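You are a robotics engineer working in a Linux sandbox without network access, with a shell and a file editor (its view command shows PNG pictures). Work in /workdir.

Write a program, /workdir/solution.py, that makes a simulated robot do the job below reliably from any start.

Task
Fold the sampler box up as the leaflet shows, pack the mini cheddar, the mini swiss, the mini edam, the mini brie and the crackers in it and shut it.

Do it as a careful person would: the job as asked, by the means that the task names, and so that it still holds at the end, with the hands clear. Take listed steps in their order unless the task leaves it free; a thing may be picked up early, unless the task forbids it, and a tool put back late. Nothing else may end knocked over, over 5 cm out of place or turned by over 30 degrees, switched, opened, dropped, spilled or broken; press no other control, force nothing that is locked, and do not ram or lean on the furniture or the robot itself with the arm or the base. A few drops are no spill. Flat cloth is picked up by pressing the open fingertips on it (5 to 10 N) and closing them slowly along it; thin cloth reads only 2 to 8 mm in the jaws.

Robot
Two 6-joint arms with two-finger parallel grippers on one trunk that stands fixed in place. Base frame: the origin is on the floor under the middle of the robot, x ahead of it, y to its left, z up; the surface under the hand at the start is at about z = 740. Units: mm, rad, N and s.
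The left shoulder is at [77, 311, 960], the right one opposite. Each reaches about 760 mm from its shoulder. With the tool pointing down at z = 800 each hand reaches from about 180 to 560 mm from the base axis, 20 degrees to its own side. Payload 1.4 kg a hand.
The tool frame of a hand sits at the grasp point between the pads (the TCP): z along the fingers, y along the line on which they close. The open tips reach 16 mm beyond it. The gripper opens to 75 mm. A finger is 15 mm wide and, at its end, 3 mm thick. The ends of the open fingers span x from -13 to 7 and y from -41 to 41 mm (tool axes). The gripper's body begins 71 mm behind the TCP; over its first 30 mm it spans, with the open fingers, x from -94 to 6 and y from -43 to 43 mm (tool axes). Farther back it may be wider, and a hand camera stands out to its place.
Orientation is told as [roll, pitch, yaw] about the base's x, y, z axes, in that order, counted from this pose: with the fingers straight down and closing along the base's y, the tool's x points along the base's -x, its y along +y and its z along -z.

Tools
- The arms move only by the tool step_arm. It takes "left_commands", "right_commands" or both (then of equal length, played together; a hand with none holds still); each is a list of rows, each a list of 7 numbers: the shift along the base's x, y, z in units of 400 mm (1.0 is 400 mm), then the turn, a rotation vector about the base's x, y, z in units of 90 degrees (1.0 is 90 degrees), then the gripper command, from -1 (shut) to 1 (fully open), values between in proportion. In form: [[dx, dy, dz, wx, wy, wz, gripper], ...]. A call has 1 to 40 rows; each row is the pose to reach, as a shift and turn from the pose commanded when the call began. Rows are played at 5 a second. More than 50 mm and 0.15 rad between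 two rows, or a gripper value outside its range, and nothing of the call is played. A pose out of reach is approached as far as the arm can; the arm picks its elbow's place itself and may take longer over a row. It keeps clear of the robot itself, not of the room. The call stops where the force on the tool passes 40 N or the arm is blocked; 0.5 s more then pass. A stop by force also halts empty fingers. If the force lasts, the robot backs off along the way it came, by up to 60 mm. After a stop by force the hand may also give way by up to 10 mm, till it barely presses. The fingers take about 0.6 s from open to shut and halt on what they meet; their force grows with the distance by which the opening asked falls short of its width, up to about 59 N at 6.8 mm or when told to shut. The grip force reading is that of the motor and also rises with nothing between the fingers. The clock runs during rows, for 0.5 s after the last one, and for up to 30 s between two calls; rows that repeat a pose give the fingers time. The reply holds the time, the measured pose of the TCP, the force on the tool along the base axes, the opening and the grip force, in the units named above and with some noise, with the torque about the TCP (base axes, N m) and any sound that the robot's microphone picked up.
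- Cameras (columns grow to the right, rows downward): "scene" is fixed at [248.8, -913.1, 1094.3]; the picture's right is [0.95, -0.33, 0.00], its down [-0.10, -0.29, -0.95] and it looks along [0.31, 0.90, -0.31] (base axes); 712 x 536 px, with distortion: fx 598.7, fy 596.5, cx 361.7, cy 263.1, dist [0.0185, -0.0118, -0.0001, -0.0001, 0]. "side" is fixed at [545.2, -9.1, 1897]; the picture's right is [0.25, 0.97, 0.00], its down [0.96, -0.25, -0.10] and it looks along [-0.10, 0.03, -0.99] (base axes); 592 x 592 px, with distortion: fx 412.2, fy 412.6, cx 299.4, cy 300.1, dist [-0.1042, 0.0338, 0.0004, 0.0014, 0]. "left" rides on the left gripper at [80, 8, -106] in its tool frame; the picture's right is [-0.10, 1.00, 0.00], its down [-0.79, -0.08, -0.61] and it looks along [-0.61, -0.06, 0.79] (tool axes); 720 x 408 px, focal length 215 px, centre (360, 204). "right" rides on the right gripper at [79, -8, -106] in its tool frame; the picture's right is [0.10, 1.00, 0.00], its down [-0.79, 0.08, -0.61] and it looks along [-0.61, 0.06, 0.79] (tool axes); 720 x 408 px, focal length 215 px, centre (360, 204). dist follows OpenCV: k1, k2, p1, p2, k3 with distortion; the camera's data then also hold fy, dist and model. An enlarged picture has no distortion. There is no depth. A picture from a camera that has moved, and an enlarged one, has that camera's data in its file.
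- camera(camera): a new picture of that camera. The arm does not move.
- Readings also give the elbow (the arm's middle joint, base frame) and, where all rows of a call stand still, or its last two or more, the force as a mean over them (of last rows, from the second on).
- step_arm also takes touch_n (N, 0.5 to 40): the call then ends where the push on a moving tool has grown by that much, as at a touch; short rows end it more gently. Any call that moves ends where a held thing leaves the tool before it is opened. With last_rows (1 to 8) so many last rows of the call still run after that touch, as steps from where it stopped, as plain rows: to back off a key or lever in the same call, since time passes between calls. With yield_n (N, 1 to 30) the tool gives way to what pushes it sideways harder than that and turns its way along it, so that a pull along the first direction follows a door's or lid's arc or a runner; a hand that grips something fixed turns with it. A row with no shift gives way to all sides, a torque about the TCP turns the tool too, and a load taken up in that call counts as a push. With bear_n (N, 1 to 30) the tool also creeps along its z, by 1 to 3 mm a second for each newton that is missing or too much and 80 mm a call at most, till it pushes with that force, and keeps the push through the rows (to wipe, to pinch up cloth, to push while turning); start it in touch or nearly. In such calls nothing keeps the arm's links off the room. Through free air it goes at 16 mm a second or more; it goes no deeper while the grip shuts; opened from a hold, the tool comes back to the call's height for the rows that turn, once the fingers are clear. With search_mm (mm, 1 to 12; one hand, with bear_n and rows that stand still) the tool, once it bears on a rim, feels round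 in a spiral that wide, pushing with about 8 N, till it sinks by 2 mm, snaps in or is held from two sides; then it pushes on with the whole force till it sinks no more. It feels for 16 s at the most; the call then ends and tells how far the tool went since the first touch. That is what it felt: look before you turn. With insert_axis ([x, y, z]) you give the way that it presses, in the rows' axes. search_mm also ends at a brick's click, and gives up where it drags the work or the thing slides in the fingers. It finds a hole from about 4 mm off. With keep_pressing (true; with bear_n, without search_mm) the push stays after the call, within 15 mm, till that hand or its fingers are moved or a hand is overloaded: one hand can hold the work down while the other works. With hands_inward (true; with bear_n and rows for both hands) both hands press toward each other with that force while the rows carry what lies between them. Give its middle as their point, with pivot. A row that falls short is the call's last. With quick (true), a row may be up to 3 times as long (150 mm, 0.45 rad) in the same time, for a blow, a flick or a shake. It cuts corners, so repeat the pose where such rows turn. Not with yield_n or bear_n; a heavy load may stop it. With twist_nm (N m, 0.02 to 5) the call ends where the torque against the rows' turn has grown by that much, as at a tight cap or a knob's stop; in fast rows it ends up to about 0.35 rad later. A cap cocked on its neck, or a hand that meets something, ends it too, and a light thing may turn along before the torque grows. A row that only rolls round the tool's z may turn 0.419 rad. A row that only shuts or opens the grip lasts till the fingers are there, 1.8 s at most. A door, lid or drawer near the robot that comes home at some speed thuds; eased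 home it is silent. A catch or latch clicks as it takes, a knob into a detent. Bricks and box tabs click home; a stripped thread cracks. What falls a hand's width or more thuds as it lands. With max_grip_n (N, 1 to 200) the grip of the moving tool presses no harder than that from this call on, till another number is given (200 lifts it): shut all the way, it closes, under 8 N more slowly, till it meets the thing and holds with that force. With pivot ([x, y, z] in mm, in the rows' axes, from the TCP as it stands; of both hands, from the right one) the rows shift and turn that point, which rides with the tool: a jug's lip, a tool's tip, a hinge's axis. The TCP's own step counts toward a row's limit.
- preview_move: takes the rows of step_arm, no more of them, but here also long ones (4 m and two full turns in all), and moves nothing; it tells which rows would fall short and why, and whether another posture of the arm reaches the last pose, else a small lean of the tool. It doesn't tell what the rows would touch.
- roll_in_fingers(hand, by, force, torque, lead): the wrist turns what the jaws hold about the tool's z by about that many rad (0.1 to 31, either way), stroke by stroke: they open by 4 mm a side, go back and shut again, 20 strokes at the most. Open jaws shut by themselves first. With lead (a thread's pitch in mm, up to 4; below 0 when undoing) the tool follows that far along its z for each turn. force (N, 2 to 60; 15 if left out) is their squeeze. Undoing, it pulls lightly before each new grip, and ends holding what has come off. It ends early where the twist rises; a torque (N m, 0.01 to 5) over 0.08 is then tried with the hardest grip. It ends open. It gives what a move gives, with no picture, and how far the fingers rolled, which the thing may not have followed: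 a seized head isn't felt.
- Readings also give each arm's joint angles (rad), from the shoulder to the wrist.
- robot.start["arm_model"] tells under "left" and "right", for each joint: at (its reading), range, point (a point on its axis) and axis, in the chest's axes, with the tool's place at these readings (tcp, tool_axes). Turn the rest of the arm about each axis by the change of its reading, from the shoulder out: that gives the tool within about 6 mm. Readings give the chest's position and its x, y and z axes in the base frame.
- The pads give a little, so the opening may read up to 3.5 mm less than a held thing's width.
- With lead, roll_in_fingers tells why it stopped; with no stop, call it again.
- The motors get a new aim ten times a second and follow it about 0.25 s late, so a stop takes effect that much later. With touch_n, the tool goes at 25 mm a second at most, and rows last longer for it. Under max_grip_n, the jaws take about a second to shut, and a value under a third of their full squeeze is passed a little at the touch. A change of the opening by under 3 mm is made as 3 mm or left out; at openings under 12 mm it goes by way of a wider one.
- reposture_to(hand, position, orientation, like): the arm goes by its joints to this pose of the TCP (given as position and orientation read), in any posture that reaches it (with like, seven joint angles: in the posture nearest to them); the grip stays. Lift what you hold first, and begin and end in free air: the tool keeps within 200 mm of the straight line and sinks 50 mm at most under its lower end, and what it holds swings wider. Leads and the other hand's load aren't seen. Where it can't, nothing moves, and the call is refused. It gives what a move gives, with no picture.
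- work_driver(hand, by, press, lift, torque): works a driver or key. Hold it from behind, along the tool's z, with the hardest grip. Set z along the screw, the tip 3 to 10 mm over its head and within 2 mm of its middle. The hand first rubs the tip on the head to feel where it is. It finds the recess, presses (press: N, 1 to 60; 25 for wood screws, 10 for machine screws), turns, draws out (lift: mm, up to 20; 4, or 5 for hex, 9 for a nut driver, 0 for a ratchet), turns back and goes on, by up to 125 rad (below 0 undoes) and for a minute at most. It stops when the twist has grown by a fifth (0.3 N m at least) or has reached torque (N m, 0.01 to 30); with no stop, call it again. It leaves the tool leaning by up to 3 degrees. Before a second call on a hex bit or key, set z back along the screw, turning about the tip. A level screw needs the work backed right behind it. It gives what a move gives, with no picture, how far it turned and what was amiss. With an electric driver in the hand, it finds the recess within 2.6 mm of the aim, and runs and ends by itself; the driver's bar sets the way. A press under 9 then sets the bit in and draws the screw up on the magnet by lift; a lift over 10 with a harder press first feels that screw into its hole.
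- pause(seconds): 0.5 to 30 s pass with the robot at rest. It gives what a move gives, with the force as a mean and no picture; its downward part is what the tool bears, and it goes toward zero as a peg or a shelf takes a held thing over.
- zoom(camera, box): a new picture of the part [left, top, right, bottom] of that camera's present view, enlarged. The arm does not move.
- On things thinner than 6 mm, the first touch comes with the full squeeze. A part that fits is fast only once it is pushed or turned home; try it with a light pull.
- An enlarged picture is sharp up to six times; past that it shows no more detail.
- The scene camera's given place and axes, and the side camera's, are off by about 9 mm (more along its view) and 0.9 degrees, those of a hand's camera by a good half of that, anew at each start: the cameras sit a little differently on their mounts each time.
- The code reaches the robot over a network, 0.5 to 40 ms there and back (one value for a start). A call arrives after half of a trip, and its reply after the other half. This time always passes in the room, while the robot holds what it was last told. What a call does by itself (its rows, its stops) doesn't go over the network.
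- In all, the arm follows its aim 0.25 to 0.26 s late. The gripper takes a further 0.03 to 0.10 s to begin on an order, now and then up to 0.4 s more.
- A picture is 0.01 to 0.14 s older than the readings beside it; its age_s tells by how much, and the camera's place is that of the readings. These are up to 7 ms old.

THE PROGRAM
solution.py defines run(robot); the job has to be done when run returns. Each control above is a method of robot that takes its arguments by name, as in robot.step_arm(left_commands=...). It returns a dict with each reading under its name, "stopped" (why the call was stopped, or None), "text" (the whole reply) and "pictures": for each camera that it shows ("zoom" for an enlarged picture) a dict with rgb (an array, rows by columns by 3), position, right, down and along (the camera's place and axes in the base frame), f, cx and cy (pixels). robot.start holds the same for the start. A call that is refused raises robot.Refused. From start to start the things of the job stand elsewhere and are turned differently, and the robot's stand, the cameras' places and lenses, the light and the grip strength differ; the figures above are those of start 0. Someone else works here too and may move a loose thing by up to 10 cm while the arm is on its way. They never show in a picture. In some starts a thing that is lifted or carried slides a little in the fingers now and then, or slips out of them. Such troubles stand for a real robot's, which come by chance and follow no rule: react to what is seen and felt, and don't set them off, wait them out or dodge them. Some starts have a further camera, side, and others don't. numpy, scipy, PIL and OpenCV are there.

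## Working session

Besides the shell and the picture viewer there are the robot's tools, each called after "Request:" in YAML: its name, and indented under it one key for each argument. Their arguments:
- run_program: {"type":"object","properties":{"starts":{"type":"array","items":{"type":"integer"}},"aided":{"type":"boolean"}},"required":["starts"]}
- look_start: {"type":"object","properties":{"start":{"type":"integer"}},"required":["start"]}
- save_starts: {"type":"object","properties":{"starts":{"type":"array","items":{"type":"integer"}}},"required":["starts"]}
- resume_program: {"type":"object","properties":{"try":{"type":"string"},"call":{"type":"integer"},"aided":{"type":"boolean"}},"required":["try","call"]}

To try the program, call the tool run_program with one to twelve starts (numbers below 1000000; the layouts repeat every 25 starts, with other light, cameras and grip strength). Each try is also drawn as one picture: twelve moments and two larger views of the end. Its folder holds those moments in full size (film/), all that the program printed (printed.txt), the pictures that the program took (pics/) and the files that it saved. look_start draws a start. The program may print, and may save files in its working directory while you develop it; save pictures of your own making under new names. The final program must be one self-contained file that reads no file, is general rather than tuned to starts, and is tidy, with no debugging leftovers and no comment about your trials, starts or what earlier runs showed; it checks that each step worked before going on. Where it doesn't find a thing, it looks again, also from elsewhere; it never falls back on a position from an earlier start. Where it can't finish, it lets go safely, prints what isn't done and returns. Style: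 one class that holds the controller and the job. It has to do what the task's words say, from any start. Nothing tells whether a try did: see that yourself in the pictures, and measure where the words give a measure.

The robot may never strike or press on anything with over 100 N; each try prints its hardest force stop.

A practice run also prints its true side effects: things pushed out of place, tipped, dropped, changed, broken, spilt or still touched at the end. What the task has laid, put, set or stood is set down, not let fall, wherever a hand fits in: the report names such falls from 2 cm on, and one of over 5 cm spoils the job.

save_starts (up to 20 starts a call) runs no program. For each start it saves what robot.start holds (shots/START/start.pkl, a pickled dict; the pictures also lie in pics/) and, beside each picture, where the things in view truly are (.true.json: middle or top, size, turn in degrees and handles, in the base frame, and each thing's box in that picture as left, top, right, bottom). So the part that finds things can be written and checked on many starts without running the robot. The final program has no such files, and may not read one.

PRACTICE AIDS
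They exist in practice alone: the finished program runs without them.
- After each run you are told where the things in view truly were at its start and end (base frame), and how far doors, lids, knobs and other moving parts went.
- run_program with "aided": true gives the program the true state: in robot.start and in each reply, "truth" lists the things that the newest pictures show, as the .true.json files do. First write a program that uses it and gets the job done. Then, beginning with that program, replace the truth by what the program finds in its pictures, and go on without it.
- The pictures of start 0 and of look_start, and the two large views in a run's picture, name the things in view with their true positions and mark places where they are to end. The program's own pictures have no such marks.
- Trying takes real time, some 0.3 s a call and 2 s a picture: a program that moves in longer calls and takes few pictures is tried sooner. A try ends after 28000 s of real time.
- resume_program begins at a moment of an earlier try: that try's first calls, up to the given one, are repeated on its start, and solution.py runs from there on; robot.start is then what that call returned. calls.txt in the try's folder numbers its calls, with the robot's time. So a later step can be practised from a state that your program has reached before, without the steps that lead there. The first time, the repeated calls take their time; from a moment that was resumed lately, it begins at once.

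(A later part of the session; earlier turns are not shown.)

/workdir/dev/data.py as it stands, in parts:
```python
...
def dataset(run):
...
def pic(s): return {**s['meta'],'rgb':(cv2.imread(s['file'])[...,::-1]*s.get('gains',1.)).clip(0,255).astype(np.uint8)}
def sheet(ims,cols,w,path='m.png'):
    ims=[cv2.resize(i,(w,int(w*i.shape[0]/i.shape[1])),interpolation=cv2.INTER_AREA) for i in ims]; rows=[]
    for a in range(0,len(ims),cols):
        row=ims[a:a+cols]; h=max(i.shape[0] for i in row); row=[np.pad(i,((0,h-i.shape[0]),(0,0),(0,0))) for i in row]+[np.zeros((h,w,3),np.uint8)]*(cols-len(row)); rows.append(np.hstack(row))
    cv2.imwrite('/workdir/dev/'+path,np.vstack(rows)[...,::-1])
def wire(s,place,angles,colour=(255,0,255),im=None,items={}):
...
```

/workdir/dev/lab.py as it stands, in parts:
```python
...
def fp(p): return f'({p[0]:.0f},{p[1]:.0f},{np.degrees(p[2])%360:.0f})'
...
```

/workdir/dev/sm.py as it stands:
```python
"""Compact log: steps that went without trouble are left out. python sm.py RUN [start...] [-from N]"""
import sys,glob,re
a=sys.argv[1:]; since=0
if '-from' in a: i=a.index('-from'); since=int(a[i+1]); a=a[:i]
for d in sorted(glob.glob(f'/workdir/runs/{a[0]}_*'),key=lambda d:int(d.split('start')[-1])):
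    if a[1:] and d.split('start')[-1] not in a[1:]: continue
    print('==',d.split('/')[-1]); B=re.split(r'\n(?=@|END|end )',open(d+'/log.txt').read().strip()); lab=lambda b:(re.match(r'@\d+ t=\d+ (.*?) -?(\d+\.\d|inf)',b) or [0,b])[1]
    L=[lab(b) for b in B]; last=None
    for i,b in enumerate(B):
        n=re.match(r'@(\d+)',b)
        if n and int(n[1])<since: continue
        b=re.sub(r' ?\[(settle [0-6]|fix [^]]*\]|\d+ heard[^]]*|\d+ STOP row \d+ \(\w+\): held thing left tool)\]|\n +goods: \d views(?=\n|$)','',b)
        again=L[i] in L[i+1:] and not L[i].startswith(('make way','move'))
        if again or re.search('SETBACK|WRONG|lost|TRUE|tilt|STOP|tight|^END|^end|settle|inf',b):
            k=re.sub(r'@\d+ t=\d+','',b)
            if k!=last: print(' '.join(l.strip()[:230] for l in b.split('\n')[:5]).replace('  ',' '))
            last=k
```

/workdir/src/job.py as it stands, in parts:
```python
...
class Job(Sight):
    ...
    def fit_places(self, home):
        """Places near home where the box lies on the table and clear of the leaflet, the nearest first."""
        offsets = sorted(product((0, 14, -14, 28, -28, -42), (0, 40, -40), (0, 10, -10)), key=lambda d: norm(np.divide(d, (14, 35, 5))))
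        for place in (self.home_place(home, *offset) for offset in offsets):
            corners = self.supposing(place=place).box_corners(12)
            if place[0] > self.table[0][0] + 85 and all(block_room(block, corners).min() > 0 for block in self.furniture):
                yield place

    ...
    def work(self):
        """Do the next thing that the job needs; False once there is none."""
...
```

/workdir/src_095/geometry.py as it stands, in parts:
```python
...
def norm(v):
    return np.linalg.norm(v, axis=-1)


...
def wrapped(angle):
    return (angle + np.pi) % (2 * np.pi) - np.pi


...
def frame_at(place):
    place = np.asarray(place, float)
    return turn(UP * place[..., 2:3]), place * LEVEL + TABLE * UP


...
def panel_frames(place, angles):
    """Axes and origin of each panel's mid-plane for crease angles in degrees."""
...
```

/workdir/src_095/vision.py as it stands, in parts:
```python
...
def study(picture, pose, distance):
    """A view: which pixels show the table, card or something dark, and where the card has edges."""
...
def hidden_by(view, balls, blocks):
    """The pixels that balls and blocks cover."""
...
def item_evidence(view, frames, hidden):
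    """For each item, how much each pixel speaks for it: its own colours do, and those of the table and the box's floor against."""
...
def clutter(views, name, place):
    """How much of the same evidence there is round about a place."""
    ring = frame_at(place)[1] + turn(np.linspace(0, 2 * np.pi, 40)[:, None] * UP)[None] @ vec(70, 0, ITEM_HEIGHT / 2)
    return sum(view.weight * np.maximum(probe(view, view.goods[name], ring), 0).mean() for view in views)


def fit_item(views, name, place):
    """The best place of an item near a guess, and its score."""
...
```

```bash
cd /workdir; sed -n 1,215p src/geometry.py
```

```text
import re
from contextlib import suppress
from copy import copy
from functools import partial
from itertools import combinations, islice, product
from types import SimpleNamespace

import cv2
import numpy as np
from scipy.optimize import least_squares
from scipy.spatial.transform import Rotation

HANDS = ("left", "right")
OTHER = {"left": "right", "right": "left"}
TABLE = 740.0
AHEAD, ACROSS, UP = np.eye(3)
LEVEL = np.array([1.0, 1.0, 0.0])
rad = np.radians


class Setback(Exception):
    """A step did not go as planned."""


class Moved(Setback):
    """The work is not where it was last seen."""


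class Stuck(Exception):
    """The job cannot be finished."""


# ------------------------------------------------------------------ vectors
# Where a batch is worked on at once, a number becomes a column (n, 1) and a vector an array (n, 3).


def vec(*parts):
    return np.concatenate(np.broadcast_arrays(*map(np.atleast_1d, parts)), -1).astype(float)


def dot(a, b):
    return np.sum(a * b, -1, keepdims=True)


def norm(v):
    return np.linalg.norm(v, axis=-1)


def unit(v):
    return v / np.maximum(norm(v), 1e-12)[..., None]


def sin(degrees):
    return np.sin(rad(degrees))


def cos(degrees):
    return np.cos(rad(degrees))


def wrapped(angle):
    return (angle + np.pi) % (2 * np.pi) - np.pi


def ramp(value, low, high):
    return np.clip((value - low) / (high - low), 0, 1)


def turn(v):
    return Rotation.from_rotvec(np.reshape(v, (-1, 3))).as_matrix().reshape(*np.shape(v), 3)


def turn_of(R):
    return Rotation.from_matrix(R).as_rotvec()


def running_turns(R):
    """Rotation vectors of a smooth sequence of rotations, without a jump at half a turn."""
    turns = turn_of(R)
    for i in range(1, len(turns)):
        if norm(turns[i] - turns[i - 1]) > np.pi:
            turns[i] -= 2 * np.pi * unit(turns[i])
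    return turns


def apply(R, v):
    return (R @ np.asarray(v, float)[..., None])[..., 0]


def nearest_rotation(M):
    u, _, vt = np.linalg.svd(M)
    return u @ vt


def angle_about(axis, a, b):
    return np.arctan2(dot(axis, np.cross(a, b)), dot(a, b) - dot(a, axis) * dot(b, axis))


def changed(thing, **fields):
    return SimpleNamespace(**{**vars(thing), **fields})


# ------------------------------------------------------------------ the box and the goods
# A place is (x, y, yaw) on the table. In the box's own frame, x runs across it and y toward the lid.

CARD = 3.0
ITEM_HEIGHT = 22.0
LEAFLET = SimpleNamespace(width=427.0, length=275.0, slope=53.0)


def mirrored(outline, sx, sy=1):
    points = [(sx * x, sy * y) for x, y in outline]
    return points if sx * sy > 0 else points[::-1]


def symmetric(half):
    return half + mirrored(half, -1)


def blank_panels():
    """The panels of the flat blank, each with its parent, a point and the axis of its crease, and its outline."""
    side = [(96.5, -98.2), (149.8, -98.2), (149.8, 98.2), (96.5, 98.2)]
    ear = [(99.7, 98.2), (147.7, 98.2), (147.7, 138.6), (137.5, 158.2), (99.7, 158.2)]
    wing = [(91.8, 161.2), (100.5, 162.8), (109.5, 168.3), (118.8, 178.5), (127.5, 191.5),
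            (136.8, 210), (136.8, 322.5), (91.8, 341.2)]
    inner = [(35.3, -212.6), (39, -215.7), (68, -215.7), (71.7, -212.6), (90.5, -212.6), (93.7, -161.3)]
    panels = {
        "base": (None, (0, 0), (0, 0), symmetric([(96.5, -101.6), (96.5, 101.5)])),
        "front": ("base", (0, -101.6), (-1, 0), symmetric([(98, -154.7), (98, -101.6)])),
        "top": ("front", (0, -154.7), (-1, 0), symmetric([(93.7, -161.3), (94, -154.7)])),
        "inner": ("top", (0, -161.3), (-1, 0), symmetric(inner)),
        "back": ("base", (0, 101.5), (1, 0), symmetric([(96.5, 101.5), (96.5, 154.4)])),
        "lid": ("back", (0, 154.4), (1, 0), symmetric([(92.5, 154.4), (92.5, 347.5)])),
        "flap": ("lid", (0, 347.5), (1, 0), symmetric([(87.3, 347.5), (75.2, 392)])),
    }
    for s, tag in ((1, "+"), (-1, "-")):
        panels["side" + tag] = ("base", (96.5 * s, 0), (0, -s), mirrored(side, s))
        panels["front ear" + tag] = ("side" + tag, (0, -98.2), (-1, 0), mirrored(ear, s, -1))
        panels["back ear" + tag] = ("side" + tag, (0, 98.2), (1, 0), mirrored(ear, s))
        panels["wing" + tag] = ("lid", (91.8 * s, 0), (0, -s), mirrored(wing, s))
    return {name: SimpleNamespace(parent=parent, point=vec(*point, 0), axis=vec(*axis, 0), out=np.cross(UP, vec(*axis, 0)),
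                                  outline=np.array(outline, np.float32))
            for name, (parent, point, axis, outline) in panels.items()}


def cuboid(length, width):
    return SimpleNamespace(outline=np.array(symmetric([(length / 2, -width / 2), (length / 2, width / 2)])),
                           grip=0.0, width=width, turns=(0, 180))


def wedge(width):
    half = [(-37, -6.5), (29, -width / 2), (37, -13.5)]
    return SimpleNamespace(outline=np.array(half + mirrored(half, 1, -1)), grip=8.0, width=0.85 * width, turns=(0,))


PANELS = blank_panels()
CREASES = list(PANELS)[1:]
SIDES, WINGS = ("side+", "side-"), ("wing+", "wing-")
EARS = ("front ear+", "front ear-", "back ear+", "back ear-")
ROLLED = ("front", "top", "inner")
ITEMS = {"crackers": cuboid(75, 42), "edam": wedge(46), "swiss": wedge(46), "brie": wedge(48), "cheddar": cuboid(66, 40)}


def frame_at(place):
    place = np.asarray(place, float)
    return turn(UP * place[..., 2:3]), place * LEVEL + TABLE * UP


def seen_from(frame, place):
    return (place - frame) @ turn(UP * frame[2])


def placed_on(frame, spot):
    return frame + turn(UP * frame[2]) @ spot


def panel_frames(place, angles):
    """Axes and origin of each panel's mid-plane for crease angles in degrees."""
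    axes, origin = frame_at(place)
    frames = {"base": (axes, origin + UP * CARD / 2)}
    for name in CREASES:
        panel = PANELS[name]
        R, t = frames[panel.parent]
        axes = R @ turn(panel.axis * rad(angles[name]))
        frames[name] = (axes, t + (R - axes) @ panel.point)
    return frames


def subtree(name):
    return [name] + [n for child in CREASES if PANELS[child].parent == name for n in subtree(child)]


def rest_angle(folded):
    """The angle to which a crease springs back."""
    return max(0.0, 0.59 * (folded - 10))


# A block is a cuboid: (axes, middle, half sizes).


def panel_block(name, frame):
    low, high = PANELS[name].outline.min(0), PANELS[name].outline.max(0)
    return frame[0], frame[1] + frame[0] @ np.r_[(low + high) / 2, 0], np.r_[(high - low) / 2, CARD / 2]


def item_blocks(name, place, margin=1.0):
    (axes, origin), outline = frame_at(place), ITEMS[name].outline
    cuts = np.linspace(outline[:, 0].min(), outline[:, 0].max(), 2 if len(outline) == 4 else 6)
    edge = np.array(sorted(map(tuple, outline[outline[:, 1] > 0])))
    return [(axes, origin + axes[:, 0] * (a + b) / 2 + UP * ITEM_HEIGHT / 2,
             np.r_[(b - a) / 2, np.interp([a, (a + b) / 2, b], *edge.T).max(), ITEM_HEIGHT / 2] + margin)
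            for a, b in zip(cuts, cuts[1:])]


def leaflet_block(place):
```

```bash
cd /workdir; sed -n 215,440p src/geometry.py; ls runs | tail -20; df -h /workdir | tail -1
```

```text
def leaflet_block(place):
    axes, foot = frame_at(place)
    axes = axes @ turn(-ACROSS * rad(LEAFLET.slope))
    return axes, foot + axes @ [LEAFLET.length / 2, 0, -28], vec(LEAFLET.length / 2, LEAFLET.width / 2, 28) + 4


def block_room(block, centres, radii=0.0):
    """Free room between each ball and a block."""
    axes, middle, half = block
    x, y, z = np.moveaxis(np.abs((centres - middle[..., None, :]) @ axes) - half, -1, 0)
    outside = np.sqrt(np.maximum(x, 0) ** 2 + np.maximum(y, 0) ** 2 + np.maximum(z, 0) ** 2)
    return outside + np.minimum(np.maximum(np.maximum(x, y), z), 0) - radii


# ------------------------------------------------------------------ the arms

DOWN = np.diag([-1.0, 1.0, -1.0])
JOINTS = [0, 1, 3, 4, 5, 6]
TIP = 15.0
LEAST_BEND = 0.2

# The joints' servos: gain (N m / rad), dead band of friction and its growth with load, flex and play.
GAIN = np.array([80.0, 80.0, 80.0, 10.0, 10.0, 10.0])
BAND = rad([0.38, 0.52, 0.95, 0.78, 0.72, 0.80])
BAND_PER_NM = rad([0.0, 0.10, 0.0, 0.4, 0.6, 0.0])
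FLEX_PER_NM = rad([0.06, 0.05, 0.07, 0.6, 0.5, 0.5])
PLAY = rad([0.18, 0.07, 0.03, 0.08, 0.12, 0.11])
HURRY = np.array([0, 0, 0, 0.6, 0.6, 0.6])
STAND_LEAN = rad(-0.8)


def arm_from(model, chest):
    points, axes = np.array(model["point"])[JOINTS] + chest, unit(np.array(model["axis"])[JOINTS])
    return SimpleNamespace(at=np.array(model["at"])[JOINTS], range=np.array(model["range"])[JOINTS], points=points, axes=axes,
                           tcp=np.array(model["tcp"]) + chest, tool=nearest_rotation(np.array(model["tool_axes"]).T),
                           wrist=points[4] + axes[4] * ((points[5] - points[4]) @ axes[4]),
                           offset=np.zeros(6), stand=(np.eye(3), np.zeros(3)))


def forward(arm, q):
    """Tool place and axes, joint points and joint axes for joint angles of shape (..., 6)."""
    steps = turn((q - arm.at)[..., None] * arm.axes)
    R, t = np.broadcast_to(arm.stand[0], q.shape[:-1] + (3, 3)), arm.stand[1]
    points, axes = [], []
    for i in range(6):
        points.append(R @ arm.points[i] + t)
        axes.append(R @ arm.axes[i])
        R = R @ steps[..., i, :, :]
        t = points[-1] - R @ arm.points[i]
    return R @ arm.tcp + t, R @ arm.tool, np.stack(points, -2), np.stack(axes, -2)


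def inverse(arm, p, R):
    """Elbow-up joint angles for poses of the tool, and how far (rad) each stays inside the arm's limits."""
    p, R = (p - arm.stand[1]) @ arm.stand[0], arm.stand[0].T @ R
    normal, foot = arm.axes[1], arm.points[0]
    radial = np.cross(normal, UP)
    wrist = p + R @ (arm.tool.T @ (arm.wrist - arm.tcp))
    swing = angle_about(UP, radial, wrist - foot)
    back = turn(-swing * UP)
    wrist, rest = apply(back, wrist - foot) + foot, back @ R @ arm.tool.T
    tilt_axis = unit(np.cross(normal, rest @ arm.axes[5])) * np.sign(np.cross(normal, arm.axes[5]) @ arm.axes[4])
    pitch = angle_about(normal, arm.axes[4], tilt_axis)
    rest = turn(-pitch * normal) @ rest
    tilt = angle_about(arm.axes[4], arm.axes[5], rest @ arm.axes[5])
    rest = turn(-tilt * arm.axes[4]) @ rest
    roll = angle_about(arm.axes[5], arm.tool[:, 0], rest @ arm.tool[:, 0])

    def flat(v):
        return dot(v, radial) - 1j * dot(v, UP)

    upper, fore = flat(arm.points[2] - arm.points[1]), flat(arm.points[3] - arm.points[2])
    goal = flat(wrist - arm.points[1]) - flat(arm.wrist - arm.points[3]) * np.exp(1j * pitch)
    cosine = (abs(goal) ** 2 - abs(upper) ** 2 - abs(fore) ** 2) / (2 * abs(upper) * abs(fore))
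    bend = np.arccos(np.clip(cosine, -1, 1))
    elbow = np.maximum(bend, LEAST_BEND) - np.angle(fore / upper)
    shoulder = np.angle(goal / (upper + fore * np.exp(1j * elbow)))
    middle = arm.range.mean(1)
    q = middle + wrapped(arm.at + vec(swing * arm.axes[0][2], shoulder, elbow, pitch - shoulder - elbow, tilt, roll) - middle)
    return q, np.minimum(joint_room(arm, q), np.where(cosine < 1, bend - LEAST_BEND, 1 - LEAST_BEND - cosine)[..., 0])


def joint_room(arm, q):
    return np.minimum(q - arm.range[:, 0], arm.range[:, 1] - q).min(-1)


def gravity_torque(arm, q):
    p, R, points, axes = forward(arm, q)
    masses = ((1, (points[..., 1, :] + points[..., 2, :]) / 2, 1.47), (2, (points[..., 2, :] + points[..., 3, :]) / 2, 0.98),
              (3, (points[..., 3, :] + points[..., 4, :]) / 2, 0.47), (4, points[..., 5, :], 0.40),
              (5, p + R @ vec(-35, 0, -90), 0.70))
    lever = np.cross(UP, axes)
    return sum(-9.81e-3 * kg * np.sum(lever * (centre[..., None, :] - points), -1) * (np.arange(6) <= link)
               for link, centre, kg in masses)


def push_offsets(arm, q, pushes):
    """How far the joint commands must lead for the tool to give a force (N) and a torque about the TCP (N mm)."""
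    p, _, points, axes = forward(arm, q)
    torques = np.cross(p[..., None, :] - points, pushes[..., None, :3]) + pushes[..., None, 3:]
    return np.sum(axes * torques, -1) / 1000 * (1 / GAIN + FLEX_PER_NM)


def finger_balls(side):
    """Balls (x, y, z, radius, side) in the tool's frame that fill a shut finger."""
    balls = []
    for z in (14, 8, 1, -8, -19, -32, -52):
        r, heel = 1.5 + 0.15 * (15 - z), np.interp(z, [-44, -35, -20, 0, 16], [-95, -62, -40, -20, -7])
        balls += [(x, side * r, z, r, side) for x in np.linspace(heel + r, 7 - r, int((7 - heel) / max(2 * r, 8)) + 1)]
    return balls


HAND_BALLS = np.array(finger_balls(1) + finger_balls(-1) + [(x, y, -78, 22, 0) for x in (-75, -45, -15) for y in (-22, 22)]
                      + [(-45, 0, z, 32, 0) for z in (-110, -145, -180)]
                      + [(15, 0, -122, 12, 0), (45, 0, -122, 12, 0), (87, 0, -117, 22, 0)])
IS_TIP = HAND_BALLS[:, 2] > 0
GUARD_BALLS = np.array([(-45, 0, -166, 35), (-45, 0, -125, 35), (80, 0, -110, 18)]
                       + [(x, y, -80, 30) for x in (-70, -18) for y in (-20, 20)]
                       + [(-5, y, z, 22) for y in (-20, 20) for z in (0, -40)], float)
CHEST = (np.eye(3), vec(-13, 0, 847.5), vec(197, 430, 57.5))


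def hand_balls(p, R, gap):
    """Centres (..., n, 3) and radii of balls that fill the hand."""
    local = HAND_BALLS[:, :3] + (gap * HAND_BALLS[:, 4] / 2)[..., None] * ACROSS
    return p[..., None, :] + local @ np.swapaxes(R, -1, -2), HAND_BALLS[:, 3]


def arm_balls(arm, q):
    """Balls that cover the arm and half the room that it keeps from the other one."""
    p, R, points, axes = forward(arm, q)
    normal, wrist = axes[..., 1, :], points[..., 4, :]
    shoulder, elbow, fore = (points[..., i, :] - normal * dot(points[..., i, :] - wrist, normal) for i in (1, 2, 3))
    crook = elbow + 30 * np.cross(unit(fore - elbow), normal)
    links = ([(shoulder + u * (elbow - shoulder), 56) for u in (0.5, 0.7, 0.85)] + [(elbow, 68), (fore, 54), (wrist, 48)]
             + [(crook + u * (fore - crook), 45) for u in np.arange(0.15, 0.95, 0.15)] + [((fore + wrist) / 2, 48)])
    hand = p[..., None, :] + GUARD_BALLS[:, :3] @ np.swapaxes(R, -1, -2)
    return np.concatenate([np.stack([c for c, _ in links], -2), hand], -2), np.r_[[r for _, r in links], GUARD_BALLS[:, 3]]


def apart(first, second):
    """Free room between two sets of balls."""
    (a, a_radii), (b, b_radii) = first, second
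    squares = dot(a, a) + np.swapaxes(dot(b, b), -1, -2) - 2 * a @ np.swapaxes(b, -1, -2)
    return (np.sqrt(np.maximum(squares, 0)) - (a_radii[:, None] + b_radii)).min((-1, -2))


def chest_room(balls):
    return block_room(CHEST, *balls)[..., 3:].min(-1)


# ------------------------------------------------------------------ strokes
# A stroke is a list of keys. A key's angles are those that the box's creases have when the hand is there.


def key(tip, R, gap, push=0.0, step=6.0, touch=(0, 0), angles=None, couple=0.0, opening=None):
    """A pose on a stroke: the spot touch (tool x, finger -1, 0 or 1) of the fingertips is at tip and pushes."""
    offset, push = vec(touch[0], touch[1] * gap / 2, TIP), push * np.ones(3)
    wrench = np.concatenate(np.broadcast_arrays(push, np.cross(apply(R, offset), push) + couple), -1)
    return SimpleNamespace(tip=tip, R=R, offset=offset, push=wrench, gap=gap, opening=gap if opening is None else opening,
                           step=step, angles=angles or {})


def key_row(k, i):
    """One key, or several, out of a batch."""
    def row(value):
        return value if np.ndim(value) < 2 else value[i, 0] if np.ndim(i) == 0 and value.shape[1] == 1 else value[i]

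    fields = {name: row(value) for name, value in vars(k).items() if name not in ("R", "angles")}
    return SimpleNamespace(**fields, R=k.R[i] if k.R.ndim > 2 else k.R, angles={name: row(a) for name, a in k.angles.items()})


def raised(k, height, shift=0.0, step=18.0):
    return changed(k, tip=k.tip + height * UP + shift, step=step)


def pushing(k, share):
    return changed(k, push=share * k.push)


def hand_axes(closing, lean=0.0, pitch=0.0, flip=1, skew=0.0):
    """Tool axes with the finger flip on the side closing, the hand leaning to that side and pitched to its camera."""
    closing = apply(turn(UP * rad(skew)), unit(closing * LEVEL))
    along = np.cross(UP, closing)
    upright = np.stack(np.broadcast_arrays(flip * along, flip * closing, -UP), -1)
    return turn(along * rad(lean)) @ upright @ turn(-ACROSS * rad(pitch))


def low_corner(pitch):
    """The tool x of the fingertips' lowest spot."""
    return np.interp(pitch, [-4, 4], [-5, 5.5])


def spread(values, weight=0.0, best=0.0):
    """Choices with their costs."""
    return {v: weight * abs(v - best) for v in values}


def merit(margin):
    return 4 * np.minimum(margin, 1) + 0.5 * np.clip(margin - 1, 0, 1.5)


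def plan_of(strokes=(), margin=-np.inf, cost=0.0):
    """Strokes that go together; a margin of 1 is enough."""
    return SimpleNamespace(strokes=strokes, margin=margin, score=merit(margin) - cost)


def best_plan(plans):
    return max(plans, key=lambda plan: plan.score, default=plan_of())


def best_alone(strokes):
    return best_plan(plan_of([s], s.margin, s.cost) for s in strokes)


def step(label, home, plan, action):
    """A step of the job: home is where the box best lies for it, and plan gives the strokes for action."""
    return SimpleNamespace(label=label, home=home, plan=plan, action=action)
093_start17
093_start2
093_start22
093_start3
093_start5
093_start9
094_start22
095_start0
095_start1
095_start10
095_start11
095_start12
095_start2
095_start4
095_start6
095_start7
095_start8
096_start6
097_start6
098_start6
/dev/vda        252G   15G   67G  19% /
```

```bash
cd /workdir
cat dev/data.py dev/ck.py dev/ob.py; ls dev
```

```text
"""Recorded observations with their pictures."""
from lab import *
import json,functools
@functools.lru_cache(None)
def dataset(run):
    d=glob.glob(f'/workdir/runs/{run}*')[0] if '/' not in run else run
    fs=sorted(glob.glob(d+'/pics/*.json'),key=lambda f:int(os.path.basename(f).split('_')[0])); fs=[f for f in fs if 'true' not in f and not os.path.basename(f).startswith('000')]
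    metas=[json.load(open(f)) for f in fs]; R=records(d+'/obs.pkl'); j=0
    for r in R:
        for s in r['shots']:
            m=s['meta']
            k=next((k for k in range(j,len(fs)) if all(np.allclose(metas[k][q],m[q],atol=.06) for q in('f','cx','cy','position')) and abs(metas[k].get('age_s',0)-m.get('age_s',0))<.0011),None)
            s['file']=None if k is None else fs[k][:-4]+'png'
            if k is not None: j=k+1
    return R
def pic(s): return {**s['meta'],'rgb':(cv2.imread(s['file'])[...,::-1]*s.get('gains',1.)).clip(0,255).astype(np.uint8)}
def sheet(ims,cols,w,path='m.png'):
    ims=[cv2.resize(i,(w,int(w*i.shape[0]/i.shape[1])),interpolation=cv2.INTER_AREA) for i in ims]; rows=[]
    for a in range(0,len(ims),cols):
        row=ims[a:a+cols]; h=max(i.shape[0] for i in row); row=[np.pad(i,((0,h-i.shape[0]),(0,0),(0,0))) for i in row]+[np.zeros((h,w,3),np.uint8)]*(cols-len(row)); rows.append(np.hstack(row))
    cv2.imwrite('/workdir/dev/'+path,np.vstack(rows)[...,::-1])
def wire(s,place,angles,colour=(255,0,255),im=None,items={}):
    p=pic(s); im=p['rgb'] if im is None else im
    for n,(R,t) in panel_frames(place,angles).items():
        o=PANELS[n].outline; uv=project(p,s['pose'],t+np.c_[o,0*o[:,0]]@R.T)-.5
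        cv2.polylines(im,[np.round(uv*16).astype(np.int32)],True,colour,1,cv2.LINE_AA,4)
    for n,pl in items.items():
        R,t=frame_at(pl); o=ITEMS[n].outline; uv=project(p,s['pose'],t+np.c_[o,0*o[:,0]+22]@R.T)-.5
        cv2.polylines(im,[np.round(uv*16).astype(np.int32)],True,colour,1,cv2.LINE_AA,4)
    return im
from lab import *
for d in sorted(glob.glob(f'/workdir/runs/{sys.argv[1]}_*')):
    L=[(int(m[1]),m[2]) for m in re.finditer(r'^@(\d+) t=\d+ (.*)$',open(d+'/log.txt').read(),re.M)]; M=records(d+'/moves.pkl')
    for (a,l),(b,_) in zip(L,L[1:]+[(9999,0)]):
        if sys.argv[2] in l and 'inf' not in l:
            h={'l':'left','r':'right'}[l.split()[4][0]]; X=[m[h] for m in M if a<m['n']<=b]; G=[x for x in X if x['grip']>1.5]
            print(d[-7:],a,l.split()[0],re.findall(r'gri=\S+',l)[:1],'gap',[round(x['gap'],1) for x in G[:1]+G[-1:]],'grip',[round(x['grip'],1) for x in G[:3]],'max',max([x['grip'] for x in G],default=0),'Fz',max(x['F'][2] for x in X),'tip z',np.round([(x['pose'][0]+15*x['pose'][1][:,2])[2]-TABLE for x in G[:1]+G[-1:]]))
"""python ob.py RUN n [cams] : the pictures of the first observation after call n"""
from data import *
run,n=sys.argv[1],int(sys.argv[2]); cams=sys.argv[3].split(',') if len(sys.argv)>3 else ['scene','side','left','right']
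r=next(r for r in dataset(run) if r['kind']=='observe' and r['shots'][0]['n']>n)
sheet([pic(s)['rgb'] for s in r['shots'][-4:] if s['cam'] in cams],2,640)
__pycache__
band.py
build.py
cf.py
cf2.py
ck.py
core.py
crop.py
d2.py
d3.py
data.py
dry.py
ed.py
el.py
el2.py
el3.py
el4.py
errmodel.py
errmodel2.py
exp.py
f2.py
f3.py
f4.py
feas.py
feas.txt
furn.pkl
geo.py
gp.py
guard2.pkl
handfit.py
hf.py
hf11.pkl
hf4.pkl
hf7.pkl
ident.py
itm.pkl
itm0.py
itm1.py
itm2.py
itm3.py
itm4.py
jc.py
job.py
lab.py
lay.py
lib.py
ll.sh
m.png
m2.png
mem.py
model.py
montage.py
mv.py
ob.py
ov.py
pack.py
par.sh
park.py
pic.py
plan.py
rect.png
rect.py
sh.py
sm.py
t1.py
t2.py
t3.py
t4.py
t5.py
t6.py
t7.py
t8.py
t_cal.py
t_core.py
t_edge.py
t_g4.py
t_guard.py
t_guard2.py
t_guard3.py
t_h.py
t_plan.py
t_tips.py
t_w.py
tb.py
tips.py
tk.py
tl.py
truths.py
vision.py
why.py
```

```bash
cd /workdir/dev; cat > t_h.py <<'E'
from data import *
ims=[]
for S in (0,10,2,6,4,8):
    R=dataset(f'095_start{S}'); C=[r for r in R if r['kind']=='confirm' and r['item']]
    seen=set()
    for r in C:
        if norm(r['d'])<1e-6:
            k=(r['item'],r['h'])
            if k in seen: continue
            seen.add(k); s=r['shots'][0]
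            tr=r['truth'][2].get(r['item']) if r['truth'] else None
            print(S,s['n'],r['item'],r['h'],fp(r['items'][r['item']]),'true',None if tr is None else fp(tr))
            im=wire(s,r['place'],r['angles'],items=r['items']); cv2.putText(im,f"{S} {s['n']} {r['item']}",(5,25),0,.8,(255,255,255),2); ims.append(im)
sheet(ims,3,620)
E
python t_h.py
```

```text
0 1863 crackers right (599,-396,99) true (602,-395,277)
10 656 crackers right (523,-404,90) true (523,-403,91)
10 2192 cheddar left (263,437,17) true (262,438,198)
2 290 crackers right (392,-305,35) true (356,-391,35)
2 2159 brie left (705,446,217) true (704,445,217)
6 348 swiss right (456,-410,306) true (509,-447,303)
6 1897 brie left (578,524,88) true (575,525,88)
4 2881 cheddar left (427,388,111) true (423,389,95)
8 2119 swiss right (724,-140,129) true (723,-135,128)
```

View /workdir/dev/m.png

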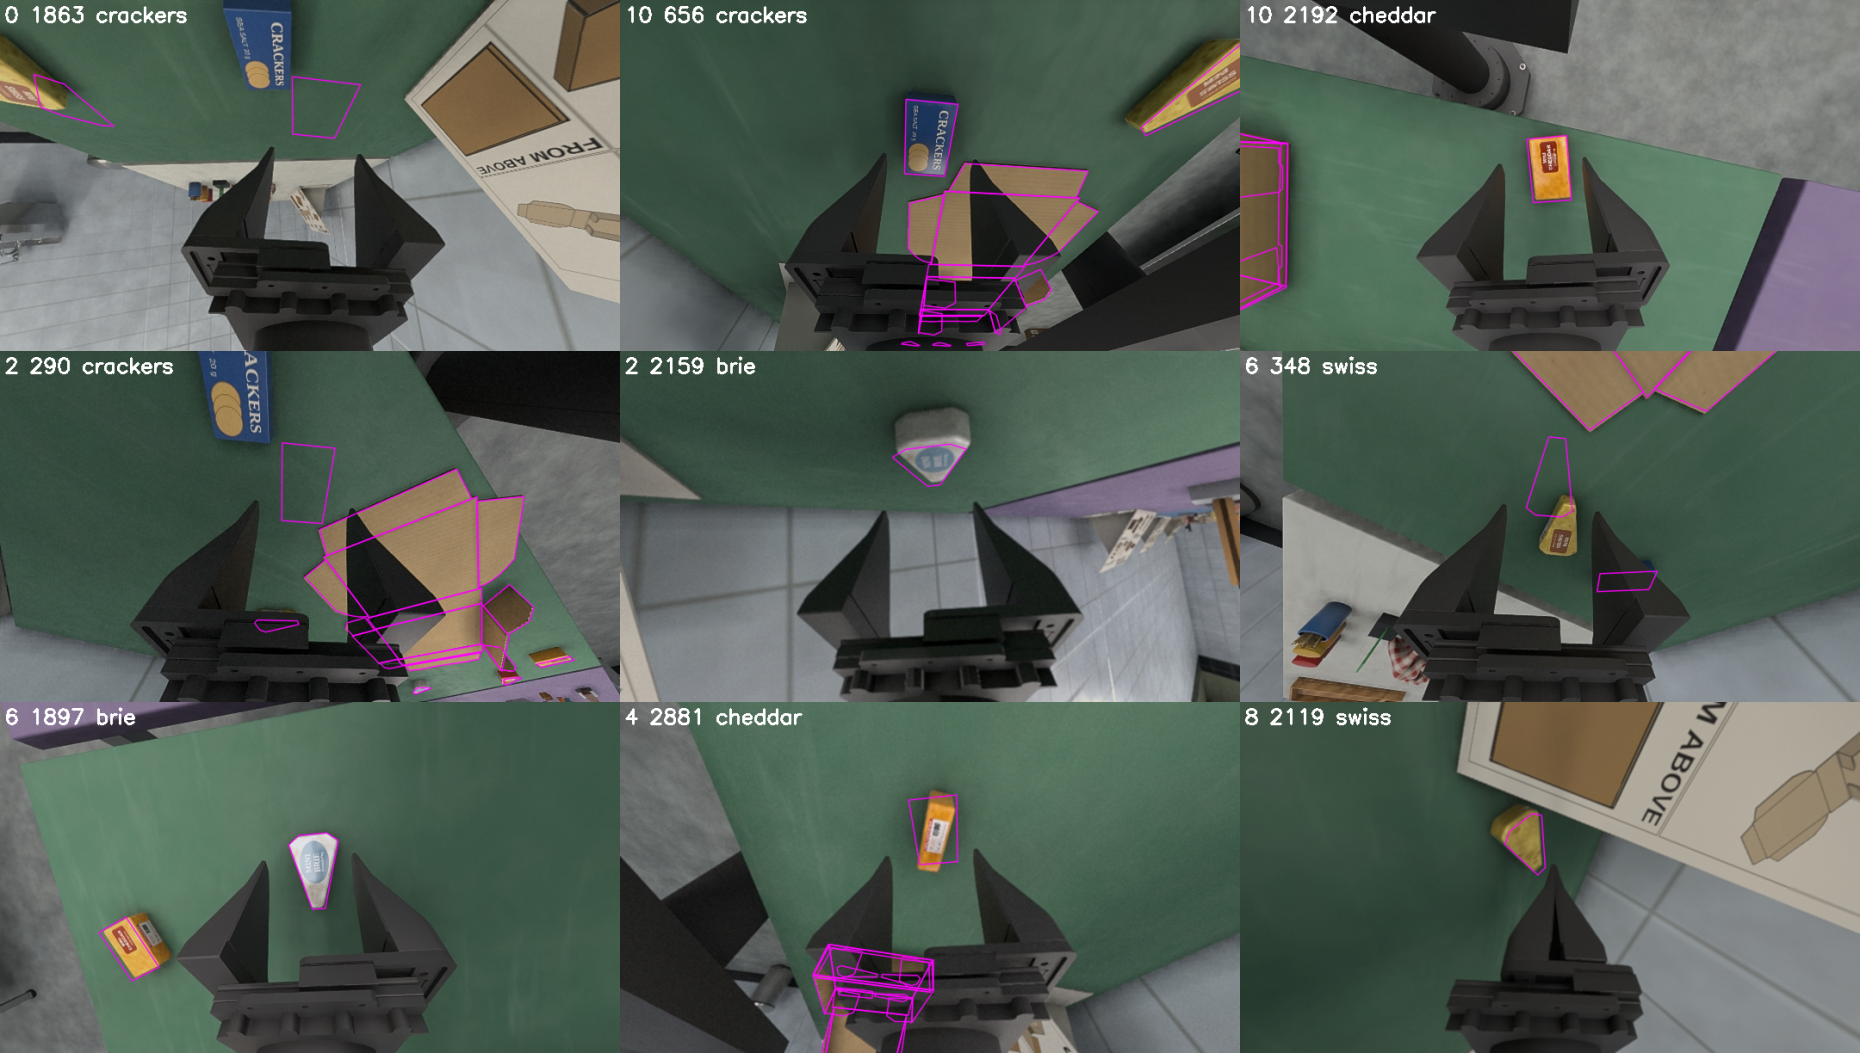

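```bash
cd /workdir/dev; cat > t_h.py <<'E'
from data import *
ims=[]
for S in (0,1,2,4,6,7,8,10,11,12):
    R=dataset(f'095_start{S}'); C=[r for r in R if r['kind']=='confirm' and r['item']]
    seen=set()
    for r in C:
        bad=norm(r['d'])<1e-6; k=(r['item'],r['h'],bad,fp(r['items'][r['item']])[:3])
        if k in seen: continue
        seen.add(k); s=r['shots'][0]; name=r['item']
        p={**s['meta'],'rgb':pic(s)['rgb'].astype(np.float32)}
        v=study(p,s['pose'],norm(s['pose'][1]-frame_at(r['place'])[1]))
        hid=hidden_by(v,[np.concatenate(x) for x in zip(*r['balls'])],r['furniture'])
        V=SimpleNamespace(picture=p,pose=s['pose'],goods=item_evidence(v,panel_frames(r['place'],r['angles']),hid),weight=1.)
        old=r['items'][name]; pl,sc=fit_item([V],name,old); e=pl-old; kk=len(ITEMS[name].turns); e[2]=np.degrees(wrapped(kk*e[2])/kk)
        print(S,s['n'],name,r['h'][0],'BAD' if bad else '',e,'%.2f'%sc,'clutter %.2f'%clutter([V],name,pl))
        if bad: ims+=[wire(s,r['place'],r['angles'],items={name:pl}),np.repeat((V.goods[name]*90+128).clip(0,255).astype(np.uint8)[...,None],3,2)]
sheet(ims,4,460)
E
python t_h.py; python sm.py 095 0 -from 1800 | head -20
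```

```text
0 200 swiss r  [ 1. -4.  0.] 0.71 clutter 0.05
0 231 cheddar l  [2. 1. 2.] 0.79 clutter 0.00
0 806 brie l  [2. 0. 0.] 0.69 clutter 0.00
0 1863 crackers r BAD [-20.  20.  59.] -0.23 clutter 0.00
1 418 swiss r  [ 1. -1. -2.] 0.58 clutter 0.00
1 656 crackers r BAD [0. 0. 0.] 0.79 clutter 0.00
1 1950 crackers r BAD [ 14. -20.  19.] -0.78 clutter 0.00
1 1965 crackers r  [ 0. -1.  2.] 0.69 clutter 0.00
1 2012 edam l  [ 0.  1. -2.] 0.96 clutter 0.00
1 2061 swiss r  [ 2. -1. -2.] 0.76 clutter 0.00
1 2106 brie l  [-2. -1. -2.] 0.72 clutter 0.00
1 2147 brie l  [-2.  0.  0.] 0.55 clutter 0.00
1 2192 cheddar l BAD [-1.  1.  2.] 0.09 clutter 0.16
2 290 crackers r BAD [-16. -20.  67.] -0.97 clutter 0.14
2 305 crackers r  [ 3. -1. -2.] 0.77 clutter 0.00
2 717 swiss r  [ 2. -1. -2.] 0.90 clutter 0.00
2 742 swiss r  [ 2. -2. -2.] 0.87 clutter 0.00
2 1995 crackers r  [ 2. -1.  0.] 0.81 clutter 0.00
2 2036 edam l  [-1.  3. -2.] 0.90 clutter 0.00
2 2071 edam l  [-1. -2.  0.] 0.96 clutter 0.00
2 2112 swiss r  [4. 1. 0.] 0.89 clutter 0.00
2 2159 brie l BAD [ -16.   -8. -176.] 0.32 clutter 0.02
2 2193 brie l  [-5.  4.  3.] 0.50 clutter 0.00
2 2224 brie l  [-3.  1. -2.] 0.50 clutter 0.00
2 2263 brie l  [-2.  2.  0.] 0.73 clutter 0.00
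2 2304 cheddar l  [-1.  2.  2.] 0.76 clutter 0.00
4 609 cheddar l  [2. 1. 0.] 0.53 clutter 0.00
4 1004 edam l  [ 1.  2. -3.] 0.91 clutter 0.00
4 2613 crackers r  [1. 1. 4.] 0.85 clutter 0.00
4 2660 edam l  [0. 5. 0.] 0.88 clutter 0.00
4 2709 swiss r  [-2. -1.  4.] 0.86 clutter 0.00
4 2758 brie l  [ 2.  2. -1.] 0.66 clutter 0.00
4 2797 brie l  [0. 5. 0.] 0.71 clutter 0.00
4 2881 cheddar l BAD [ 2. -2. -4.] 0.26 clutter 0.00
6 348 swiss r BAD [ 17. -15.  22.] -0.32 clutter 0.00
6 1702 crackers r  [-1.  0.  0.] 1.01 clutter 0.00
6 1725 crackers r  [ 1.  1. -2.] 0.90 clutter 0.04
6 1774 edam l  [0. 1. 2.] 0.94 clutter 0.00
6 1801 edam l  [-1.  0.  0.] 0.96 clutter 0.00
6 1846 swiss r  [ 0. -1.  0.] 0.90 clutter 0.00
6 1897 brie l BAD [-4.  0.  0.] 0.26 clutter 0.02
6 1914 brie l  [-1.  0.  4.] 0.29 clutter 0.01
6 1961 brie l  [-1.  0. -2.] 0.76 clutter 0.00
6 2008 cheddar l  [ 0. -1.  2.] 0.84 clutter 0.00
7 758 edam l  [ 3. -1.  2.] 0.80 clutter 0.00
7 1846 crackers r  [ 1. -3. -2.] 0.53 clutter 0.11
7 1891 edam l BAD [ 20. -20. -15.] -1.07 clutter 0.11
7 1908 edam l  [-1. -4. -2.] 0.94 clutter 0.01
7 1957 swiss r  [-1. -1.  0.] 0.91 clutter 0.00
7 2008 swiss l BAD [ -4.   0. -15.] 0.47 clutter 0.00
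7 2025 swiss l BAD [  8.  -4. -20.] 0.52 clutter 0.00
7 2076 swiss l  [0. 3. 0.] 0.47 clutter 0.00
7 2097 swiss l  [  7.   0. -14.] 0.35 clutter 0.00
7 2144 brie l  [ 0. -4.  2.] 0.60 clutter 0.00
7 2191 brie l  [ 0. -4. -2.] 0.69 clutter 0.00
7 2232 brie l  [ 1. -2.  2.] 0.71 clutter 0.00
7 2255 brie l  [ 1. -3.  2.] 0.73 clutter 0.00
8 763 edam l  [-2.  1. -2.] 0.83 clutter 0.00
8 1965 crackers r  [ 2.  0. -2.] 0.75 clutter 0.00
8 2059 swiss r  [1. 2. 0.] 0.91 clutter 0.00
8 2092 swiss r  [-4.  3.  0.] 0.63 clutter 0.00
8 2119 swiss r BAD [ -10.    9. -156.] 0.63 clutter 0.00
10 418 swiss r  [ 1. -1. -2.] 0.58 clutter 0.00
10 656 crackers r BAD [0. 0. 0.] 0.79 clutter 0.00
10 1950 crackers r BAD [ 14. -20.  19.] -0.78 clutter 0.00
10 1965 crackers r  [ 0. -1.  2.] 0.69 clutter 0.00
10 2012 edam l  [ 0.  1. -2.] 0.96 clutter 0.00
10 2061 swiss r  [ 2. -1. -2.] 0.76 clutter 0.00
10 2106 brie l  [-2. -1. -2.] 0.72 clutter 0.00
10 2147 brie l  [-2.  0.  0.] 0.55 clutter 0.00
10 2192 cheddar l BAD [-1.  1.  2.] 0.09 clutter 0.16
11 730 brie l  [ 1. -1.  2.] 0.48 clutter 0.00
11 841 brie l  [ 0. -4.  0.] 0.63 clutter 0.00
11 2142 crackers r  [-1.  0.  0.] 1.08 clutter 0.00
12 204 crackers r  [ 1.  1. -4.] 0.69 clutter 0.00
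12 243 swiss r  [ 1.  3. -1.] 0.53 clutter 0.00
12 2154 crackers r  [ 0. -2.  0.] 0.76 clutter 0.00
12 2201 edam l  [0. 3. 0.] 0.90 clutter 0.02
== 095_start0
@1854 t=1503 pack the crackers 2.2 r0.7 pla=[_599_-396____2],gri=[-1_38] | r0.7 pla=[359_-30___3],gri=[-1_38] SETBACK 1863 crackers has moved pack/carry/arrive/confirm/confirm -> [1869 STOP row 19 (right): blocked]
@1869 t=1523 pack the crackers 2.1 r0.7 pla=[_599_-396____2],gri=[-1_38] | r0.7 pla=[359_-30___3],gri=[-1_38] SETBACK 1882 crackers has moved pack/carry/arrive/confirm/confirm -> flap=52 [1888 STOP row 19 (right): blocked]
@1888 t=1538 pack the crackers 2.2 r0.7 pla=[_599_-396____2],gri=[-1_38] | r0.7 pla=[360_-30___3],gri=[-1_38] SETBACK 1899 crackers has moved pack/carry/arrive/confirm/confirm -> [1905 STOP row 19 (right): blocked]
@1905 t=1554 pack the crackers 2.2 r0.7 pla=[_599_-396____2],gri=[-1_38] | r0.7 pla=[360_-30___3],gri=[-1_38] SETBACK 1916 crackers has moved pack/carry/arrive/confirm/confirm -> TRUE (399,21,181) [1922 STOP row 19 (right): blocked]
@1922 t=1571 move the crackers 3.5 r1.7 pla=[_599_-396____2],gri=[__1_-30] | r1.4 pla=[_492_-384___-2],gri=[__1_-30] SETBACK 1933 crackers has moved pack/relocate/carry/arrive/confirm/confirm -> TRUE (399,21,181) [1939 STOP row 18 (right): blocked]
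@1939 t=1587 move the crackers 3.5 r1.7 pla=[_599_-396____2],gri=[__1_-30] | r1.4 pla=[_492_-384___-2],gri=[__1_-30] SETBACK 1950 crackers has moved pack/relocate/carry/arrive/confirm/confirm -> TRUE w-=92 [1956 STOP row 18 (right): blocked]
@1956 t=1604 pack the crackers 2.1 r0.7 pla=[_599_-396____2],gri=[-1_38] | r0.7 pla=[359_-31___3],gri=[-1_38] SETBACK 1967 crackers has moved pack/carry/arrive/confirm/confirm -> TRUE w-=92 [1973 STOP row 19 (right): blocked]
@1973 t=1624 pack the crackers 2.1 r0.7 pla=[_599_-396____2],gri=[-1_38] | r0.7 pla=[359_-31___3],gri=[-1_38] SETBACK 1986 crackers has moved pack/carry/arrive/confirm/confirm -> TRUE w-=92 [1992 STOP row 19 (right): blocked]
@1992 t=1639 pack the crackers 1.9 r0.7 pla=[_599_-396____2],gri=[-1_38] | r0.6 pla=[359_-31___3],gri=[-1_38] SETBACK 2003 crackers has moved pack/carry/arrive/confirm/confirm -> TRUE w-=92 [2009 STOP row 19 (right): blocked]
@2009 t=1656 pack the crackers 1.9 r0.7 pla=[_599_-396____2],gri=[-1_38] | r0.6 pla=[359_-31___3],gri=[-1_38] SETBACK 2020 crackers has moved pack/carry/arrive/confirm/confirm -> [2026 STOP row 19 (right): blocked]
@2026 t=1676 pack the crackers 1.9 r0.7 pla=[_599_-396____2],gri=[-1_38] | r0.6 pla=[359_-32___3],gri=[-1_38] SETBACK 2039 crackers has moved pack/carry/arrive/confirm/confirm -> [2045 STOP row 19 (right): blocked]
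@2045 t=1694 pack the crackers 2.1 r0.7 pla=[_599_-396____2],gri=[-1_38] | r0.7 pla=[359_-31___3],gri=[-1_38] SETBACK 2058 crackers has moved pack/carry/arrive/confirm/confirm -> [2064 STOP row 20 (right): blocked]
@2064 t=1708 pack the crackers 2.2 r0.7 pla=[_599_-396____2],gri=[-1_38] | r0.7 pla=[359_-31___3],gri=[-1_38] SETBACK 2074 row 22 (right): blocked pack/carry/arrive/travel/play [2074 STOP row 22 (right): blocked] ->
@2084 t=1725 pack the crackers 2.2 r0.7 pla=[_599_-396____2],gri=[-1_38] | r0.7 pla=[359_-31___3],gri=[-1_38] SETBACK 2095 crackers has moved pack/carry/arrive/confirm/confirm -> [2101 STOP row 19 (right): blocked]
@2101 t=1743 move the crackers 3.5 r1.7 pla=[_599_-396____2],gri=[__1_-30] | r1.4 pla=[_492_-384___-2],gri=[__1_-30] SETBACK 2112 crackers has moved pack/relocate/carry/arrive/confirm/confirm -> [2118 STOP row 17 (right): blocked]
@2118 t=1758 pack the crackers 2.2 r0.7 pla=[_599_-396____2],gri=[-1_38] | r0.7 pla=[360_-31___3],gri=[-1_38] SETBACK 2129 crackers has moved pack/carry/arrive/confirm/confirm -> [2135 STOP row 19 (right): blocked]
@2135 t=1779 move the crackers 3.5 r1.7 pla=[_599_-396____2],gri=[__1_-30] | r1.4 pla=[_492_-384___-2],gri=[__1_-30] SETBACK 2148 crackers has moved pack/relocate/carry/arrive/confirm/confirm -> [2154 STOP row 17 (right): blocked]
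@2154 t=1793 pack the crackers 2.2 r0.7 pla=[_599_-396____2],gri=[-1_38] | r0.7 pla=[360_-31___3],gri=[-1_38] SETBACK 2164 row 23 (right): blocked pack/carry/arrive/travel/play [2164 STOP row 23 (right): blocked] -> [2174 STOP row 18 (right): blocked]
@2174 t=1810 pack the crackers 2.1 r0.7 pla=[_599_-396____2],gri=[-1_38] | r0.7 pla=[360_-31___3],gri=[-1_38] SETBACK 2185 crackers has moved pack/carry/arrive/confirm/confirm -> TRUE w-=92 [2191 STOP row 19 (right): blocked]
```

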